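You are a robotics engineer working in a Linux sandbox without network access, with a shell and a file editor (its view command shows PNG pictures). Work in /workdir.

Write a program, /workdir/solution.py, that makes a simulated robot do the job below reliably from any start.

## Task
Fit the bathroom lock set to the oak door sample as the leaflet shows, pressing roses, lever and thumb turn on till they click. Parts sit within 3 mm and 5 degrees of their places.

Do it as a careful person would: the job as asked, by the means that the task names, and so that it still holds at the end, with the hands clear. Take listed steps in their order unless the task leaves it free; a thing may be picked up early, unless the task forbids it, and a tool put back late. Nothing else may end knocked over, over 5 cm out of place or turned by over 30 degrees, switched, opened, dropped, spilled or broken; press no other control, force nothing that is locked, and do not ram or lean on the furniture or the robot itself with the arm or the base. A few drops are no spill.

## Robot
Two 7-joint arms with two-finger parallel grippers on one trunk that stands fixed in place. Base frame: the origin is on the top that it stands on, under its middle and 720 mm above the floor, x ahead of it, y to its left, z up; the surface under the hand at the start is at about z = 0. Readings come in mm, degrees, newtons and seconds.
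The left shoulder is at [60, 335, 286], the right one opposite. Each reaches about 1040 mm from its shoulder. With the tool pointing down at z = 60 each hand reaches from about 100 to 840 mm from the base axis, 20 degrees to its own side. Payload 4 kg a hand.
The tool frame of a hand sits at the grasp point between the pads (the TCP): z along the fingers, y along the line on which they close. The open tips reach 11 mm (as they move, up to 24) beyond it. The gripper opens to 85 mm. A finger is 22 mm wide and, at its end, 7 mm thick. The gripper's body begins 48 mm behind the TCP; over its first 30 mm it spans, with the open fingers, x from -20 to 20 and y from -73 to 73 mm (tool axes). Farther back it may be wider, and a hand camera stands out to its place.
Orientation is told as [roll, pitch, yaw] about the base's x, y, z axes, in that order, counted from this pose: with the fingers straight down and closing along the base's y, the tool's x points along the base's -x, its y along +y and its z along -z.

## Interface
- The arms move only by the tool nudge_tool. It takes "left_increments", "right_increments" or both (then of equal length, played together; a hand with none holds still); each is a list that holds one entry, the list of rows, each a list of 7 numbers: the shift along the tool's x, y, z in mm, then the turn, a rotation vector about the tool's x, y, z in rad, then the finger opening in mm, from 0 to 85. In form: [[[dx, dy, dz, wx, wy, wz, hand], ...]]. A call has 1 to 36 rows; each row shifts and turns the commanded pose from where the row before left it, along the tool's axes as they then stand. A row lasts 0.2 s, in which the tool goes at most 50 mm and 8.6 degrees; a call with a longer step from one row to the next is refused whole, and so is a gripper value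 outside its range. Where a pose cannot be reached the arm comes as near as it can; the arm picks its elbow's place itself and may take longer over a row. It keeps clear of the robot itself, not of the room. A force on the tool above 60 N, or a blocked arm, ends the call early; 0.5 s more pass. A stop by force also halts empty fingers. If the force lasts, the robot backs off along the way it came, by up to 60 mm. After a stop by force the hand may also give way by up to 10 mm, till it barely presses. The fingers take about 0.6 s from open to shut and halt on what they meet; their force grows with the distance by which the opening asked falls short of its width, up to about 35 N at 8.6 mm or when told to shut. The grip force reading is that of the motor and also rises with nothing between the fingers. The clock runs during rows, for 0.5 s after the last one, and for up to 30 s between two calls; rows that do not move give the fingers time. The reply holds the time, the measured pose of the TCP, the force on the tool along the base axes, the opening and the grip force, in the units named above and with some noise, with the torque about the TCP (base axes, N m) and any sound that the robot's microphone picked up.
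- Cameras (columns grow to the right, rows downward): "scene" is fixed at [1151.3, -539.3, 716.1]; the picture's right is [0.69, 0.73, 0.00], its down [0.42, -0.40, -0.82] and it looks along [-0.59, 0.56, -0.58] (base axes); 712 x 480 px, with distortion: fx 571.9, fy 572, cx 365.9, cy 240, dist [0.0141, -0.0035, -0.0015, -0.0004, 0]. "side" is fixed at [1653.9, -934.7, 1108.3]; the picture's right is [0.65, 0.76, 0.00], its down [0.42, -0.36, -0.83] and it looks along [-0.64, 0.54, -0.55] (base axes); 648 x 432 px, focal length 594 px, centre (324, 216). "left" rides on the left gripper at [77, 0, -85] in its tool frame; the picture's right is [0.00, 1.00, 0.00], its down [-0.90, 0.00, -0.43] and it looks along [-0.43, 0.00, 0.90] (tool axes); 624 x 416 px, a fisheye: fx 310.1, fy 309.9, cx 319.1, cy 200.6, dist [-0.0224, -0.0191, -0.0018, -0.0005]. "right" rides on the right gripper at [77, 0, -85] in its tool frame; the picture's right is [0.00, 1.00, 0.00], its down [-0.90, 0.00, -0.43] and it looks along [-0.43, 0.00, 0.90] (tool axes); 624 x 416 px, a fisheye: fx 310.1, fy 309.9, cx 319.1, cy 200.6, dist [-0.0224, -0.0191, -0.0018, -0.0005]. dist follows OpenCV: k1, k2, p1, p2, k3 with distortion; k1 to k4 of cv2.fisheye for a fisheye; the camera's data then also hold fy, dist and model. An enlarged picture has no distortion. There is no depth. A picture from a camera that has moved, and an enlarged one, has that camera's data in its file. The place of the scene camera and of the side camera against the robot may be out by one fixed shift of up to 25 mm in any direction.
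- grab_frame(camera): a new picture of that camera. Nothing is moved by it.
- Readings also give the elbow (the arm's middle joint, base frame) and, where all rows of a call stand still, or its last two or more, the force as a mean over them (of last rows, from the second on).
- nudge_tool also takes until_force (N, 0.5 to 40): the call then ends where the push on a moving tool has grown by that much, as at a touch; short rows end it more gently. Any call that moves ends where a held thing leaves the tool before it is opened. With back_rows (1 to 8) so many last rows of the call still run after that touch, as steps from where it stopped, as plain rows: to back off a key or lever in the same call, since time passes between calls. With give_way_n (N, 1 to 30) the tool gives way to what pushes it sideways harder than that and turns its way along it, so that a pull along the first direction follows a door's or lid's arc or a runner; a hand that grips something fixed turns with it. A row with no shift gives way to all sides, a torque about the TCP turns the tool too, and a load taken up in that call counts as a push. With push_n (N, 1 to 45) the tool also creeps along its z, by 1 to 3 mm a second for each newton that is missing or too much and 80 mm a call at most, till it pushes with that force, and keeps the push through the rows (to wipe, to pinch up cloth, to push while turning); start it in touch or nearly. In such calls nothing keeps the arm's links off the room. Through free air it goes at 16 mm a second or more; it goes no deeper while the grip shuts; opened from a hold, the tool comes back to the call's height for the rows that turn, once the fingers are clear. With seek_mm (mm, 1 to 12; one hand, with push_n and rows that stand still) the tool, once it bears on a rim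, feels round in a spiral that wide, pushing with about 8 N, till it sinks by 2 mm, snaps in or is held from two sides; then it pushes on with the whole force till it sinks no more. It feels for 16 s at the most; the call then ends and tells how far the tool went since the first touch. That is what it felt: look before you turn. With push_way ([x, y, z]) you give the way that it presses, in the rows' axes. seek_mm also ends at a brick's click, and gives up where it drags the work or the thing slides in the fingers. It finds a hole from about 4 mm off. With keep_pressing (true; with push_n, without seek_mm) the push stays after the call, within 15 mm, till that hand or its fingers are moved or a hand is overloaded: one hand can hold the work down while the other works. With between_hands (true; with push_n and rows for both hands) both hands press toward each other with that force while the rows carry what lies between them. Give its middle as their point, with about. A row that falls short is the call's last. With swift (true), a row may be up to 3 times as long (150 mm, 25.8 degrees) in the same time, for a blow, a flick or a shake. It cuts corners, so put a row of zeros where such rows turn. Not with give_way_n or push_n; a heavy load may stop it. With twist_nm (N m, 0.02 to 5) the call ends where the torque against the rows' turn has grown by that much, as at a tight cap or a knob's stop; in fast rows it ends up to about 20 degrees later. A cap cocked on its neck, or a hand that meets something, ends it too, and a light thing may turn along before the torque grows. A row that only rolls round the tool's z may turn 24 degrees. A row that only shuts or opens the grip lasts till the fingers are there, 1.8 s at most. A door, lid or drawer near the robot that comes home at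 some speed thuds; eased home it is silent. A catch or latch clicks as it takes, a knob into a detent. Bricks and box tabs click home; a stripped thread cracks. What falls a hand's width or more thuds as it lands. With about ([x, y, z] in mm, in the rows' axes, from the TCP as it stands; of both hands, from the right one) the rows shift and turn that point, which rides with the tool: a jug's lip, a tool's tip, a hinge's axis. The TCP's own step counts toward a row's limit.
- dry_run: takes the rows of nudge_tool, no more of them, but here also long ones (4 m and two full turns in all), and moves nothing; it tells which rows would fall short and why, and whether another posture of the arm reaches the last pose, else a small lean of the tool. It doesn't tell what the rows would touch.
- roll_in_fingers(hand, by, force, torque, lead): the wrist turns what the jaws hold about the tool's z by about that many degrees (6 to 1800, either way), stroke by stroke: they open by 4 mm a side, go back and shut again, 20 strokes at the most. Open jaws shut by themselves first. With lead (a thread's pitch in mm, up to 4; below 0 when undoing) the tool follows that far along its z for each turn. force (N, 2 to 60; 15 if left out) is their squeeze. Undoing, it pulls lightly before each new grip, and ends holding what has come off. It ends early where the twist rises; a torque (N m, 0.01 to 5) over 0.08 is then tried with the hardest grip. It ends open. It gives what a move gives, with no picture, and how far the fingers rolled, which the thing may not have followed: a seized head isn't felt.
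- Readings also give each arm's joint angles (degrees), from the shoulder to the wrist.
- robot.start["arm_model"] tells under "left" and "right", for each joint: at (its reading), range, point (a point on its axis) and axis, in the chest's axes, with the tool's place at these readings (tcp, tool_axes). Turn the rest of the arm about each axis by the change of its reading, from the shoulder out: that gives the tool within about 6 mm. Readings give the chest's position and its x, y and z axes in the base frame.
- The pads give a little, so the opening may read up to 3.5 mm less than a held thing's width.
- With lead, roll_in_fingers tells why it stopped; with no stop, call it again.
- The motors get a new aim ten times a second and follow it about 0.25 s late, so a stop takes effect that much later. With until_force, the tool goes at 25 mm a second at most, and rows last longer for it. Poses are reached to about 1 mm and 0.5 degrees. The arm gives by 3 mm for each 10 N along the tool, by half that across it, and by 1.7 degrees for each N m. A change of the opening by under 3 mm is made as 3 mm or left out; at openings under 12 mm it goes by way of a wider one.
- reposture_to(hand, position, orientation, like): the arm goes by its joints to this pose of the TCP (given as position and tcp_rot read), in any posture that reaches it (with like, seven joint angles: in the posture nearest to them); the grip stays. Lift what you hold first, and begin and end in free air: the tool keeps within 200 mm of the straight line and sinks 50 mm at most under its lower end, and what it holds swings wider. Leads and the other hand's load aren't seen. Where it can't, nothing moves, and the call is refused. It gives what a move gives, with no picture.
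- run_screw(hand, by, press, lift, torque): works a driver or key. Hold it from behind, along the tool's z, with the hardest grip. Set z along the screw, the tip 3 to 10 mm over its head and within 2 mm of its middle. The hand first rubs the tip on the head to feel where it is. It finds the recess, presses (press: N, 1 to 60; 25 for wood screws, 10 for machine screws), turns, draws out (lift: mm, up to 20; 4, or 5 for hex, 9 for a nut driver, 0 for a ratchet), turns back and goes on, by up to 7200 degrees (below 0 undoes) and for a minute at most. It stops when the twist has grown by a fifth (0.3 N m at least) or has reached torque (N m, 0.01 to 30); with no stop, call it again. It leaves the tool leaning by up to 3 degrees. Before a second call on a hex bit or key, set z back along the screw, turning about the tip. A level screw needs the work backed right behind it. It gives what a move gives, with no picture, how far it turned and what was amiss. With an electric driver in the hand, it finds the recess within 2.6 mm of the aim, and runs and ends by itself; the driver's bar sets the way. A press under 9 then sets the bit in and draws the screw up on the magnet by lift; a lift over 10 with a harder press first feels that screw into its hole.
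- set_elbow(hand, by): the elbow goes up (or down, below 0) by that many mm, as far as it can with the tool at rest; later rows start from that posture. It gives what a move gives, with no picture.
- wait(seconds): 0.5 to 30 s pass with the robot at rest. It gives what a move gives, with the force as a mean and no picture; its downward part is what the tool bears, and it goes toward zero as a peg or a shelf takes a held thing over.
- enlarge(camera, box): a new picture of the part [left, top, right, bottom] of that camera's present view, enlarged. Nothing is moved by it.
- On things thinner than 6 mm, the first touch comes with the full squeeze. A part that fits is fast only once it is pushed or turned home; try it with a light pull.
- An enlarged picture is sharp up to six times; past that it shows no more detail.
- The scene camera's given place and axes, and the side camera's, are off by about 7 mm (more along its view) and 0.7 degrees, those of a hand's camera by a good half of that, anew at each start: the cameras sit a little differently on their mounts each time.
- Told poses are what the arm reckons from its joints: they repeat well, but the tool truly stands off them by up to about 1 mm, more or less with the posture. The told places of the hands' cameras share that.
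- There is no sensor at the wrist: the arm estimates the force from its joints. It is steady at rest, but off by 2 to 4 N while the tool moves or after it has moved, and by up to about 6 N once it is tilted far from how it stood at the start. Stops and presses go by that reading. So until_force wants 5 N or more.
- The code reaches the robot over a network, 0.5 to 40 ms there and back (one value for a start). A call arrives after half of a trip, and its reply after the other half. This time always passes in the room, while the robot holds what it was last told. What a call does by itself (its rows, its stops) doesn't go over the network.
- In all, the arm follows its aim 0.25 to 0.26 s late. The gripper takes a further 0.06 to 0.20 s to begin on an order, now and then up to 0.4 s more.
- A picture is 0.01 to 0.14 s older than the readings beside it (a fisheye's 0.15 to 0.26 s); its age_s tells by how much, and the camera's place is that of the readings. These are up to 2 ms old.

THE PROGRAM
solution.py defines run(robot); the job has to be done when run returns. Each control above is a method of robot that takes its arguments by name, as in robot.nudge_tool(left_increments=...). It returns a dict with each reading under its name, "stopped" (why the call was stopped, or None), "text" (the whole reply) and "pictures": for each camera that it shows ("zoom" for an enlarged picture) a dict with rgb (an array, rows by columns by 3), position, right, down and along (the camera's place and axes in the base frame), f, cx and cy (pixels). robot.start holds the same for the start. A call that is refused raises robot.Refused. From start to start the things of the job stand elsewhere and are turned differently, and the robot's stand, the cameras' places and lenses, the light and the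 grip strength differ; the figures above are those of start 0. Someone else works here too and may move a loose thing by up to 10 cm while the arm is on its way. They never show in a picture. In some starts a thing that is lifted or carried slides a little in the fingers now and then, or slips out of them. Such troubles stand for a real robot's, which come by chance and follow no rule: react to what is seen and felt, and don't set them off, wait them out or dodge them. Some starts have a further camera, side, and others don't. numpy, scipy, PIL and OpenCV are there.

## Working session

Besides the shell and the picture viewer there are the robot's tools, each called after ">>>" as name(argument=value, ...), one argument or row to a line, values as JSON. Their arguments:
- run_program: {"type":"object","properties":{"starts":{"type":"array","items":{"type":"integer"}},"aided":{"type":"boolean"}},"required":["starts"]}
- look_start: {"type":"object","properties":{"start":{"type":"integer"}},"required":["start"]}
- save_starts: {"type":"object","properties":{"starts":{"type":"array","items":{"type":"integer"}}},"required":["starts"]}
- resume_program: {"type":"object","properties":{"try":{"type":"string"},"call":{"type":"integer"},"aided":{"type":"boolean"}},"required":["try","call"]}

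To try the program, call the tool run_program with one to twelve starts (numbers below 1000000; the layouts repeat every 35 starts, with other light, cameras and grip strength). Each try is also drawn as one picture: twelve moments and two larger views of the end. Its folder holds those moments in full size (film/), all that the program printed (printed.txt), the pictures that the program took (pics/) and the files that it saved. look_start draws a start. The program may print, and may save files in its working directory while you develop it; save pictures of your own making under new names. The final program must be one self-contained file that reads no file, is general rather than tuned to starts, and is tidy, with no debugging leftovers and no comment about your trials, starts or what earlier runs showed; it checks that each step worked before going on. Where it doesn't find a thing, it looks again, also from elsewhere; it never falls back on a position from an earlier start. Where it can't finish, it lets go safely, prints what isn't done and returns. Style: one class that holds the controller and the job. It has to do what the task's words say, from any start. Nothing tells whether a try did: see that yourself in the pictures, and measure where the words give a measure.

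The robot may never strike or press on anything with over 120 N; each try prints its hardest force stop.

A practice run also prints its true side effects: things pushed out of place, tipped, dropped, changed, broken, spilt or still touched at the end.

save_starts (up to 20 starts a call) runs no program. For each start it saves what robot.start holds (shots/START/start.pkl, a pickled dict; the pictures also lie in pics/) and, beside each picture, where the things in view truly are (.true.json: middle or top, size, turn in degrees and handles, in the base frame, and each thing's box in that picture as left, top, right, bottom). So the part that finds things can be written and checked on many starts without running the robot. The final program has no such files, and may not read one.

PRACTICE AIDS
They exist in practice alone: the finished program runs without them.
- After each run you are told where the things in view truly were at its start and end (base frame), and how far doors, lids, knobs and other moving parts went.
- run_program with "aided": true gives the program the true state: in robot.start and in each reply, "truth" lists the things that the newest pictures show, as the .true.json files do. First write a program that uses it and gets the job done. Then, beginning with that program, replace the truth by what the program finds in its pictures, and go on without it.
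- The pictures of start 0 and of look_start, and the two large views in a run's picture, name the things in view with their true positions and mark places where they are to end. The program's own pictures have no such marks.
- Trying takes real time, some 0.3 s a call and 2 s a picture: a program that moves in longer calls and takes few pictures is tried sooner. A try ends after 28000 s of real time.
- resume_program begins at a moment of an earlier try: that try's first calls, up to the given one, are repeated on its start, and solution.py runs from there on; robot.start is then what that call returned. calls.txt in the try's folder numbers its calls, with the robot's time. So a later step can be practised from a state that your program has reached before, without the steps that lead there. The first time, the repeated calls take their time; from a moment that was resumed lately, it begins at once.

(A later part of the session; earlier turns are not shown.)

```bash
cd /workdir && ls && wc -l src/*.py && cat build.sh
```

```text
build.sh
dev
mont.py
pics
runs
shots
solution.py
src
src_022
start0
v
   239 src/10_geom.py
   173 src/20_models.py
   101 src/25_kin.py
   141 src/30_vision.py
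    81 src/35_find.py
   246 src/40_parts.py
   130 src/45_grasps.py
   260 src/50_robot.py
   100 src/60_look.py
   128 src/65_parts.py
   271 src/70_handle.py
   276 src/80_job.py
  2146 total
#!/bin/sh
cat /workdir/src/*.py "$@" > /workdir/solution.py
```

```bash
cd /workdir && cat src/10_geom.py src/20_models.py src/25_kin.py
```

```text
from collections import namedtuple
from contextlib import suppress
from functools import lru_cache
from itertools import product
from operator import itemgetter
from types import SimpleNamespace

import cv2
import numpy as np
from scipy.spatial.transform import Rotation

X, Y, Z = np.eye(3)
inv = np.linalg.inv
norm = np.linalg.norm
rating = itemgetter(0)


# ---------------------------------------------------------------- poses (4 x 4, mm)

def unit(v):
    v = np.asarray(v, float)
    return v / np.maximum(norm(v, axis=-1, keepdims=True), 1e-9)


def pose(position=(0, 0, 0), axes=np.eye(3)):
    m = np.eye(4)
    m[:3, :3], m[:3, 3] = axes, position
    return m


def shift(x=0.0, y=0.0, z=0.0):
    return pose((x, y, z))


def turn(axis, degrees):
    return pose(axes=cv2.Rodrigues(unit(axis) * np.radians(degrees))[0])


def twist(six):
    """A pose from a shift in mm and a rotation vector in degrees."""
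    return pose(six[:3], cv2.Rodrigues(np.radians(six[3:6]))[0])


def untwist(m):
    return np.r_[m[:3, 3], Rotation.from_matrix(m[:3, :3]).as_rotvec(degrees=True)]


def euler_angles(m):
    """Roll, pitch and yaw in degrees."""
    yaw = np.degrees(np.arctan2(m[1, 0], m[0, 0]))
    rest = turn(Z, -yaw) @ m
    return np.degrees([np.arctan2(-rest[1, 2], rest[1, 1]), np.arctan2(-rest[2, 0], rest[0, 0]), np.radians(yaw)]).tolist()


def frame(position, z, y):
    """The pose with that z axis and its y axis as near to y as can be."""
    z = unit(z)
    x = unit(np.cross(y, z))
    return pose(position, np.c_[x, np.cross(z, x), z])


def moved(m, points):
    return np.asarray(points, float) @ m[:3, :3].T + m[:3, 3]


def carried(poses, points):
    """The points under each of many poses."""
    return np.asarray(points, float) @ poses[..., :3, :3].swapaxes(-1, -2) + poses[..., None, :3, 3]


def thinned(points, count):
    return points[::len(points) // count + 1]


def apart(a, b):
    """Distance and angle between two poses."""
    six = untwist(inv(a) @ b)
    return norm(six[:3]), norm(six[3:])


# ---------------------------------------------------------------- solids and their edges

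Solid = namedtuple('Solid', 'frame half fillet round')


def box(xs, ys, zs, fillet=0.0):
    bounds = np.array([xs, ys, zs], float)
    return Solid(pose(bounds.mean(1)), np.ptp(bounds, axis=1) / 2, fillet, False)


def rod(a, b, radius, fillet=0.0):
    a, b = np.array(a, float), np.array(b, float)
    across = Y if abs(unit(b - a)[1]) < 0.9 else X
    half = np.array([radius, radius, norm(b - a) / 2])
    return Solid(frame((a + b) / 2, b - a, across), half, fillet, True)


def placed(m, solids):
    return [s._replace(frame=m @ s.frame) for s in solids]


def distance(solids, points):
    """Signed distance from each point to the nearest of the solids."""
    points = np.asarray(points, np.float32)
    nearest = np.full(points.shape[:-1], 1e4, np.float32)
    flat = points.reshape(-1, 3).T
    for s in solids:
        back = inv(s.frame).astype(np.float32)
        q = np.abs(back[:3, :3] @ flat + back[:3, 3:])
        if s.round:
            q = np.stack([np.hypot(q[0], q[1]), q[2]])
        q -= (s.half[-len(q):, None] - s.fillet).astype(np.float32)
        d = np.sqrt((np.maximum(q, 0) ** 2).sum(0)) + np.minimum(q.max(0), 0) - s.fillet
        nearest = np.minimum(nearest, d.reshape(nearest.shape))
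    return nearest


def clearance(solids, points, horizon=70.0):
    """Like distance, but it stops counting at the horizon and so can skip far solids."""
    flat = np.reshape(points, (-1, 3))
    low, high = flat.min(0) - horizon, flat.max(0) + horizon
    near = [s for s in solids
            if (np.abs(s.frame[:3, 3] - (low + high) / 2) < np.abs(s.frame[:3, :3]) @ s.half + (high - low) / 2).all()]
    return np.minimum(distance(near, points), horizon)


def balls(solids, size):
    """Rows of centre and radius, of balls that cover the solids."""
    found = []
    for s in solids:
        counts = np.ceil(2 * s.half / size).astype(int)
        counts[:2] = 1 if s.round else counts[:2]
        cell = s.half / counts
        centres = np.array(list(product(*(c * np.arange(1 - n, n, 2) for c, n in zip(cell, counts)))))
        found.append(np.c_[moved(s.frame, centres), np.full(len(centres), norm(cell[s.round:]))])
    return np.concatenate(found)


def hidden(solids, points, eye, start=0.8):
    """Which points have one of the solids between them and the eye."""
    blocked = np.zeros(len(points), bool)
    for s in solids:
        back = inv(s.frame)
        p = moved(back, points)
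        d = moved(back, eye) - p
        length = norm(d, axis=1)
        d = np.where(np.abs(d) < 1e-6, 1e-6, d) / length[:, None]
        half = s.half - 0.1 - 0.35 * s.fillet
        a, b = (-half - p) / d, (half - p) / d
        near, far = np.minimum(a, b).max(1), np.maximum(a, b).min(1)
        if s.round:
            dd, pd = (d[:, :2] ** 2).sum(1), (p[:, :2] * d[:, :2]).sum(1)
            inside = pd ** 2 - dd * ((p[:, :2] ** 2).sum(1) - half[0] ** 2)
            root = np.sqrt(np.maximum(inside, 0))
            near, far = np.maximum(near, (-pd - root) / dd), np.minimum(far, (-pd + root) / dd)
        blocked |= np.maximum(near, start) < np.minimum(far, length)
    return blocked


def skin(solids, step):
    """Points on the outside of the solids and their normals."""
    found = []
    for s in solids:
        grid = [np.linspace(-h, h, int(np.ceil(2 * h / step)) + 1) for h in s.half]
        if s.round:
            p = np.array([(r * np.cos(a), r * np.sin(a), z) for r in np.arange(s.half[0], 0, -step)
                          for a in np.linspace(0, 2 * np.pi, max(6, int(7 * r / step)), endpoint=False)
                          for z in (grid[2] if r == s.half[0] else grid[2][[0, -1]])])
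        else:
            faces = [np.meshgrid(*(g[[0, -1]] if i == k else g for i, g in enumerate(grid))) for k in range(3)]
            p = np.unique(np.concatenate([np.reshape(f, (3, -1)).T for f in faces]), axis=0)
        p = moved(s.frame, p)
        d = distance([s], p)
        normal = unit(np.stack([distance([s], p + e) - distance([s], p - e) for e in 0.2 * np.eye(3)], 1))
        found.append(np.c_[p - normal * d[:, None], normal])
    found = np.concatenate(found)
    return found[distance(solids, found[:, :3]) > -0.05]


# An edge sample is a row: point, tangent, the two neighbouring normals, radius.
# With a radius it lies on the axis of a rounded surface and shows only as an outline.

def line(a, b, n1, n2, radius=0.0, step=1.5):
    a, b = np.array(a, float), np.array(b, float)
    count = max(3, int(norm(b - a) / step))
    at = (np.arange(count) + 1) / (count + 1)
    return np.c_[a + at[:, None] * (b - a), np.tile(np.r_[unit(b - a), n1, n2, radius], (count, 1))]


def circle(centre, normal, radius, rim=False, step=1.5):
    """A circle on a face; a rim also shows when only the wall below it does."""
    axes = frame(centre, normal, Y if abs(normal[1]) < 0.9 else X)[:3, :3]
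    a = np.linspace(0, 2 * np.pi, max(12, int(2 * np.pi * radius / step)), endpoint=False)
    out = np.c_[np.cos(a), np.sin(a), 0 * a] @ axes.T
    face = np.tile(normal, (len(a), 1))
    return np.c_[centre + radius * out, np.cross(normal, out), face, out if rim else face, 0 * a]


def rectangle(centre, u, v, step=1.5):
    """A rectangle with the half sides u and v on the face whose normal is u x v."""
    n = unit(np.cross(u, v))
    c = [centre + a * u + b * v for a, b in ((-1, -1), (1, -1), (1, 1), (-1, 1))]
    return np.concatenate([line(c[i - 1], c[i], n, n, step=step) for i in range(4)])


def edges_of(s, step=1.5):
    inner = s.half - s.fillet
    if s.round:
        parts = [line(-inner[2] * Z, inner[2] * Z, 0 * Z, 0 * Z, s.half[0], step / 2)]
        if not s.fillet:
            parts += [circle(k * s.half[2] * Z, k * Z, s.half[0], True, step) for k in (1, -1)]
    else:
        parts = []
        for i, j, k in product(range(3), (1, -1), (1, -1)):
            along, n1, n2 = np.roll(np.eye(3), -i, 0) * [[1], [j], [k]]
            middle = (n1 + n2) * inner
            parts.append(line(middle - along * inner, middle + along * inner, n1, n2, s.fillet, step))
    rows = np.concatenate(parts)
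    rows[:, :12] = (rows[:, :12].reshape(-1, 3) @ s.frame[:3, :3].T).reshape(-1, 12)
    rows[:, :3] += s.frame[:3, 3]
    return rows


def visible_edges(model, eye, screens=()):
    """Points and tangents of the model's edges as seen from the eye (all in the model's axes)."""
    p, t, n1, n2 = (model.edges[:, i:i + 3] for i in (0, 3, 6, 9))
    radius = model.edges[:, 12]
    sight = unit(eye - p)
    side = unit(np.cross(t, sight))
    wedge = n1 + n2
    alternate = 1 - 2 * (np.arange(len(p)) % 2)
    side *= np.where(wedge.any(1), np.sign((side * wedge).sum(1)), alternate)[:, None]
    outline = np.minimum((side * n1).sum(1), (side * n2).sum(1)) >= 0
    facing = np.maximum((sight * n1).sum(1), (sight * n2).sum(1)) > 0.12
    keep = np.where(radius > 0, outline, facing) & (np.abs((sight * t).sum(1)) < 0.97)
    p = p + radius[:, None] * side
    index = np.flatnonzero(keep)
    index = index[~hidden(list(model.solids) + list(screens), p[index], eye)]
    return p[index], t[index], index


# ---------------------------------------------------------------- the things, measured in mm
# Door axes: origin on the table under the middle of the mortised edge, y into the door.

DOOR_TOP, MORTISE_Z, BACKSET, ROSE_TOP = 66.0, 44.0, 57.0, 75.0
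LATCH_X, BOLT_X, LUG_X = -45.0, 40.0, 19.0
HALF_TURN = [np.eye(4), turn(Z, 180)]
FIRM = (20, 30, 40)


def shape(solids, edges, **more):
    points = skin(solids, 3.0 if max(s.half.max() for s in solids) < 80 else 12.0)
    middle = (points[:, :3].min(0) + points[:, :3].max(0)) / 2
    arms = np.sqrt(points[:, :3].var(0).sum() - points[:, :3].var(0))
    return SimpleNamespace(solids=solids, edges=np.concatenate(edges), points=points[:, :3], normals=points[:, 3:],
                           middle=middle, arms=arms, radius=norm(points[:, :3] - middle, axis=1).max(), **more)


def door_shape():
    body = box((-100, 100), (0, 130), (22, DOOR_TOP))
    edges = [edges_of(body, 3)]
    for x, recess in ((LATCH_X, 29.3), (BOLT_X, 22.8)):
        edges += [circle(np.array([x + dx, BACKSET, DOOR_TOP]), Z, r, step=1)
                  for dx, r in ((0, 7.7), (LUG_X, 3.05), (-LUG_X, 3.05))]
        edges.append(rectangle(np.array([x, 0, MORTISE_Z]), recess * X, 13.25 * Z, 3))
    return shape([body], edges)


def tube_shape(plate, tongue, tongue_fillet, ring, square, colour):
    """Latch or bolt: origin in the middle of the faceplate's front, y along the body."""
    solids = [box((-10, 10), (3, 73), (-8, 8)), box((-plate, plate), (0, 3), (-12.5, 12.5), 0.8),
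              box((-8, 8), (-tongue, 1), (-5.5, 5.5), tongue_fillet)]
    edges = [edges_of(s, 1.2) for s in solids]
    for up in (1, -1):
        follower = np.array([0, BACKSET, 8.0 * up])
        edges += [circle(follower, up * Z, 8.15, step=0.8), circle(follower, up * Z, ring, step=1.2),
                  rectangle(follower, up * square * X, square * Y, 1.0)]
    return shape(solids, edges, colour=colour, lean=25, way=Y, depth=73, nose=73 * Y, symmetries=[np.eye(4), turn(Y, 180)],
                 pushed=(24, (0, -11, -6), (10, 18)))


def spindle_shape(half, length, colour):
    """Origin in the middle of the lower end."""
    bar = box((-half, half), (-half, half), (0, length))
    symmetries = [flip @ turn(Z, a) for flip in (np.eye(4), shift(z=length) @ turn(X, 180)) for a in range(0, 360, 90)]
    coarse, fine = (edges_of(bar._replace(half=bar.half - (0.1, 0.1, 0.3)), step) for step in (0.9, 0.4))
    edges = [coarse[np.abs(coarse[:, 5]) > 0.5], fine[np.abs(fine[:, 5]) < 0.5]]
    return shape([bar], edges, colour=colour, lean=180, way=-Z, depth=54, nose=0 * Z, symmetries=symmetries,
                 length=length, pushed=(0, (0, 0, length), (12,)))


def rose_shape():
    """Origin in the middle of the underside, the two lugs along x."""
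    disc = rod((0, 0, 0), (0, 0, 8), 26)
    lugs = [rod((x, 0, -length), (x, 0, 0), r) for x in (-LUG_X, LUG_X) for length, r in ((7.5, 2.9), (9, 2))]
    lug_edges = [edge for x in (-LUG_X, LUG_X) for edge in (
        line((x, 0, -7.5), (x, 0, 0), 0 * Z, 0 * Z, 2.9, 0.4), circle(x * X, -Z, 2.9, step=0.7), circle(x * X - 9 * Z, -Z, 2, step=0.6))]
    faces = [circle(9 * Z, Z, 25, step=1.2), circle(9 * Z, Z, 8.45, step=0.8), circle(0 * Z, -Z, 8.45, step=0.8)]
    rose = shape([disc] + lugs, [edges_of(disc, 1.5)] + faces, colour='steel', lean=30, way=-Z, depth=28, nose=0 * Z,
                 symmetries=HALF_TURN, pushed=(28, (0, 0, 9), FIRM))
    solid = norm(rose.points[:, :2], axis=1) > 8.5
    rose.points, rose.normals = rose.points[solid], rose.normals[solid]
    rose.lugs = SimpleNamespace(solids=rose.solids, edges=np.concatenate(lug_edges), middle=0 * Z)
    return rose


def socket_parts(square, hub_radius, hub_top):
    solids = [rod((0, 0, 1), (0, 0, 5), 8), rod((0, 0, 5), (0, 0, hub_top), hub_radius)]
    edges = [edges_of(s, 1.0) for s in solids]
    return solids, edges + [circle(0 * Z, -Z, 7.1, step=1.0), rectangle(0 * Z, square * Y, square * X, 0.5)]


def lever_shape():
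    """Origin in the mouth of the socket, the grip along y."""
    solids, edges = socket_parts(4.35, 10.5, 27)
    bend = [(0, 10 - 10 * np.cos(a), 30.5 + 10 * np.sin(a)) for a in np.radians([0, 30, 60, 90])]
    spine = [(0, 0, 27)] + bend + [(0, 115.5, 40.5)]
    for a, b in zip(spine, spine[1:]):
        solids.append(rod(a, b, 9.5))
        edges.append(line(a, b, 0 * Z, 0 * Z, 9.5, 0.7))
    return shape(solids, edges + [circle(np.array(spine[-1]), Y, 9.5, True, 1.0)], colour='steel', lean=180,
                 way=-Z, depth=22, nose=0 * Z, symmetries=[np.eye(4)], pushed=(0, (0, 4, 50), FIRM))


def thumb_turn_shape():
    """Origin in the mouth of the socket, the wing along y."""
    solids, edges = socket_parts(3.4, 11.5, 18)
    wing = box((-4.5, 4.5), (-18, 18), (16, 33), 3)
    return shape(solids + [wing], edges + [edges_of(wing, 0.6)], colour='steel', lean=180,
                 way=-Z, depth=14, nose=0 * Z, symmetries=HALF_TURN, pushed=(0, (0, 0, 33), FIRM))


def leaflet_shape():
    """The stand is a tent; its printed side faces -y."""
    foot, ridge, back = np.array([0, -96.0, 0]), np.array([0, 38.0, 265]), np.array([0, 96.0, 0])
    sheets = [Solid(frame((a + b) / 2, b - a, X), np.array([1, 210, norm(b - a) / 2]), 0.0, False)
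              for a, b in ((foot, ridge), (back, ridge))]
    sheets += [box((-210, 210), (-96 + 0.5 * z, 96 - 0.22 * z), (0, z)) for z in (60, 120, 180)]
    return shape(sheets, [rectangle((foot + ridge) / 2 + 1.2 * Z, 210 * X, (ridge - foot) / 2, 4)])


DOOR, LEAFLET, ROSE = door_shape(), leaflet_shape(), rose_shape()
BOARDS = [box((-355, -155), (-30, 95), (0, 6)), box((155, 355), (-50, 105), (0, 14))]
PLINTH = box((-125, 125), (10, 130), (0, 22))
RACKS = BOARDS + [box((-340, -310), (-15, 81), (6, 26)), box((-274, -260), (0, 60), (6, 14)),
                  box((-194, -180), (0, 60), (6, 14)), box((318, 342), (66, 82), (14, 45)),
                  box((262, 268), (-18, -12), (14, 26)), box((326, 334), (-24, -16), (14, 26))]
FIXTURES = DOOR.solids + [PLINTH] + RACKS
STATION = shape(DOOR.solids + BOARDS + [PLINTH], [DOOR.edges] + [edges_of(s, 6) for s in BOARDS + [PLINTH]])
LADDER = [box((-300, 300), (376, 824), (-700, 200)), box((-258, 258), (376, 392), (180, 324))] + [
    Solid(frame((281 * k, 600, 175), (-0.28 * k, 0, 1), Y), np.array([depth, width, 930]), 0.0, False)
    for k in (1, -1) for depth, width in ((29, 222), (44, 195))]
WORKTOP = box((-520, 560), (-400, 335), (-50, 50))
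TABLE = box((-2000, 2000), (-2000, 2000), (-100, 0))
APRON = box((-60, 55), (-70, 0), (0, 50))
LEAFLET_ZONE = box((40, 600), (105, 380), (0, 270))
SHAPES = {'latch': tube_shape(28.5, 11, 2.5, 6.2, 4.5, 'steel'), 'bolt': tube_shape(22, 2, 0.6, 4.8, 3.5, 'brass'),
          'thick spindle': spindle_shape(4, 80, 'steel'), 'thin spindle': spindle_shape(3, 72, 'brass'),
          'rose': ROSE, 'lever': lever_shape(), 'thumb turn': thumb_turn_shape()}
SPINDLE_RACK = {'thick spindle': shift(-325, 65, 6), 'thin spindle': shift(-325, 0, 6)}
SEATS = {'latch': shift(LATCH_X, 0, MORTISE_Z), 'bolt': shift(BOLT_X, 0, MORTISE_Z),
         'thick spindle': shift(LATCH_X, BACKSET, 12), 'thin spindle': shift(BOLT_X, BACKSET, 12),
         'first rose': shift(LATCH_X, BACKSET, DOOR_TOP), 'second rose': shift(BOLT_X, BACKSET, DOOR_TOP),
         'lever': shift(LATCH_X, BACKSET, 70), 'thumb turn': shift(BOLT_X, BACKSET, 70)}
TUBES = ('latch', 'bolt')
THROUGH = {'thick spindle': 'latch', 'thin spindle': 'bolt'}
CLICKING = {'first rose': 'thick spindle', 'second rose': 'thin spindle', 'lever': 'thick spindle', 'thumb turn': 'thin spindle'}


def shape_of(name):
    return SHAPES['rose' if name.endswith('rose') else name]


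# The robot: its mast and arm columns in the base frame, a hand in the tool frame.

DOWN = np.diag([-1.0, 1.0, -1.0, 1.0])
MAST = [rod((0, 0, 0), (0, 0, 50), 47), box((-100, 68), (-30, 30), (45, 128)), rod((5, 0, 100), (-200, 0, 900), 20)]
ARM_RADIUS, OPEN = 50.0, 85.0


def tip_reach(gap):
    """How far the fingertips stand beyond the grasp point."""
    return np.sqrt(57.5 ** 2 - (gap / 2 - 5.7) ** 2) - 33.1


@lru_cache
def fingers(gap):
    tip, solids = tip_reach(gap), []
    for k in (1, -1):
        def span(a, b):
            return sorted((k * (gap / 2 + a), k * (gap / 2 + b)))
        solids += [box((-11, 11), span(0, 7.5), (tip - 38, tip)), box((-9, 9), span(7, 14), (tip - 40, tip - 6)),
                   box((-19, 19), span(2, 16), (tip - 52, tip - 37)),
                   rod((0, k * (gap / 2 + 21), tip - 47), (0, k * (53 + gap / 11), -62 - 0.3 * gap), 12)]
        solids += [rod((x, k * (gap / 2 + 8), tip - 44), (x, k * 13, -77), 7) for x in (-12, 12)]
    return solids


PALM = [box((-20, 20), (-42, 42), (-98, -62)), rod((0, 0, -95), (0, 0, -200), 39), box((62, 92), (-13, 13), (-110, -79)),
        box((35, 65), (-8, 8), (-118, -96)), box((-53, -26), (-18, 18), (-118, -78)), box((30, 74), (-46, 46), (-162, -126))]


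@lru_cache
def hand_balls(gap):
    return balls(fingers(gap) + PALM, 27)


@lru_cache
def hand_skin(gap):
    """Points on a hand: fine on the fingers' ends, coarser farther back."""
    fine, coarse = skin(fingers(gap), 4)[:, :3], skin(fingers(gap) + PALM, 13)[:, :3]
    return np.concatenate([fine[fine[:, 2] > tip_reach(gap) - 26], coarse[coarse[:, 2] <= tip_reach(gap) - 26]])


# ---------------------------------------------------------------- arm kinematics (degrees)

def arm_chain(model, chest):
    axes = unit(model['axis'])
    cross = np.array([np.cross(np.eye(3), a) for a in axes])
    low, high = np.array(model['range']).T
    tool_axes = Rotation.from_matrix(np.array(model['tool_axes']).T).as_matrix()
    return SimpleNamespace(zero=np.array(model['at']), axes=axes, points=np.add(model['point'], chest), cross=cross,
                           square=cross @ cross, low=low, high=high, tool=pose(np.add(model['tcp'], chest), tool_axes))


def forward(chain, q):
    """Tool poses, joint points and joint axes for many postures."""
    angle = np.radians(q - chain.zero)[:, :, None, None]
    turns = np.eye(3) + np.sin(angle) * chain.cross + (1 - np.cos(angle)) * chain.square
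    m = np.tile(np.eye(4), (len(q), 1, 1))
    points, axes = np.empty((2, len(q), 7, 3))
    for i in range(7):
        points[:, i] = m[:, :3, :3] @ chain.points[i] + m[:, :3, 3]
        axes[:, i] = m[:, :3, :3] @ chain.axes[i]
        m[:, :3, :3] = m[:, :3, :3] @ turns[:, i]
        m[:, :3, 3] = points[:, i] - m[:, :3, :3] @ chain.points[i]
    return m @ chain.tool, points, axes


def limit_room(chain, q):
    return np.minimum(q - chain.low, chain.high - q)


def inverse(chain, goals, q, rounds=30, comfort=True):
    """Postures that reach the goals from the seeds q, and which of them got there.
    With comfort, the spare freedom lifts the elbow and keeps the joints off their ends."""
    q = np.array(q, float)
    for k in range(rounds + 1):
        tool, points, axes = forward(chain, q)
        spin = Rotation.from_matrix(goals[..., :3, :3] @ tool[:, :3, :3].transpose(0, 2, 1))
        error = np.c_[(goals[..., :3, 3] - tool[:, :3, 3]) / 300, spin.as_rotvec()]
        if k == rounds:
            return q, (norm(error, axis=1) < 0.004) & (limit_room(chain, q).min(1) > 3)
        jt = np.concatenate([np.cross(axes, tool[:, None, :3, 3] - points) / 300, axes], 2)
        wish = np.zeros_like(q)
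        if comfort and 4 < k < rounds - 5:
            inward = np.sign(chain.low + chain.high - 2 * q)
            wish = 0.45 * inward * np.clip(1 - limit_room(chain, q) / 35, 0, 1.2) ** 2
            wish[:, :3] += np.cross(axes[:, :3], points[:, 3:4] - points[:, :3])[:, :, 2] / 900
        j = jt.transpose(0, 2, 1)
        step = wish + (jt @ np.linalg.solve(j @ jt + 5e-4 * np.eye(6), error[..., None] - j @ wish[..., None]))[..., 0]
        q += np.degrees(step / np.maximum(1, np.abs(step).max(1, keepdims=True) / 0.6))
        q[:, 3] = np.maximum(q[:, 3], 6)
        if comfort:
            q = (q + 180) % 360 - 180


def seeds(chain, goals, now):
    """For each goal: the present posture, and elbow-up ones with the wrist bent either way."""
    wrist = goals[:, :3, 3] - 310 * goals[:, :3, 2] - chain.points[0]
    heading = np.degrees(np.arctan2(wrist[:, 1], wrist[:, 0])) * chain.axes[0, 2]
    found = [np.tile(now, (len(goals), 1))]
    for swing, bend in ((0, 60), (0, -60), (35, 60), (-35, 60)):
        found.append(np.tile([0.0, 25, swing, 95, 0, bend, 0], (len(goals), 1)))
        found[-1][:, 0] = heading - 0.7 * swing * chain.axes[0, 2] * chain.axes[2, 2] / abs(chain.axes[2, 2])
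    return np.stack(found, 1)


def strain(chain, q):
    """How awkward postures are: joints near their ends, a stretched arm, a low or swung elbow."""
    _, points, _ = forward(chain, q)
    shoulder, elbow, wrist = points[:, 1], points[:, 3], points[:, 5]
    flat = np.abs(unit(np.cross(elbow - shoulder, wrist - shoulder))[:, 2])
    ends = (np.clip(1 - limit_room(chain, q) / 28, 0, 1) ** 2).sum(1)
    return 5 * ends + 1.5 * flat ** 2 + np.clip((330 - elbow[:, 2]) / 60, 0, None) + (np.abs(q[:, 4]) > 130)


def arm_balls(points):
    """Centres of balls that cover upper arm, forearm and wrist, from the joint points."""
    chain = [(1, 3, 6), (3, 5, 6), (5, 6, 3)]
    return np.concatenate([points[:, a, None] + np.linspace(0, 1, n + 1)[1:, None]
                           * (points[:, b] - points[:, a])[:, None] for a, b, n in chain], 1)


def between(a, b, step=45.0, degrees=8.0):
    """Poses on the straight way from a (left out) to b."""
    spin = untwist(inv(a) @ b)[3:]
    way = b[:3, 3] - a[:3, 3]
    count = int(max(1, np.ceil(norm(way) / step), np.ceil(norm(spin) / degrees)))
    return [pose(way * k / count) @ a @ twist(np.r_[0, 0, 0, spin * k / count]) for k in range(1, count + 1)]


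def follow(chain, q, start, goal):
    """The postures in which straight moves from the start poses leave the arm, and which can be made."""
    count = len(between(start[0], goal[0], 30))
    spin = Rotation.from_matrix(goal[:, :3, :3] @ start[:, :3, :3].swapaxes(1, 2)).as_rotvec()
    good = np.ones(len(q), bool)
    for share in np.arange(1, count + 1) / count:
        step = start + share * (goal - start)
        step[:, :3, :3] = Rotation.from_rotvec(share * spin).as_matrix() @ start[:, :3, :3]
        q, reached = inverse(chain, step, q, 3, False)
        good &= reached
    return q, good
```

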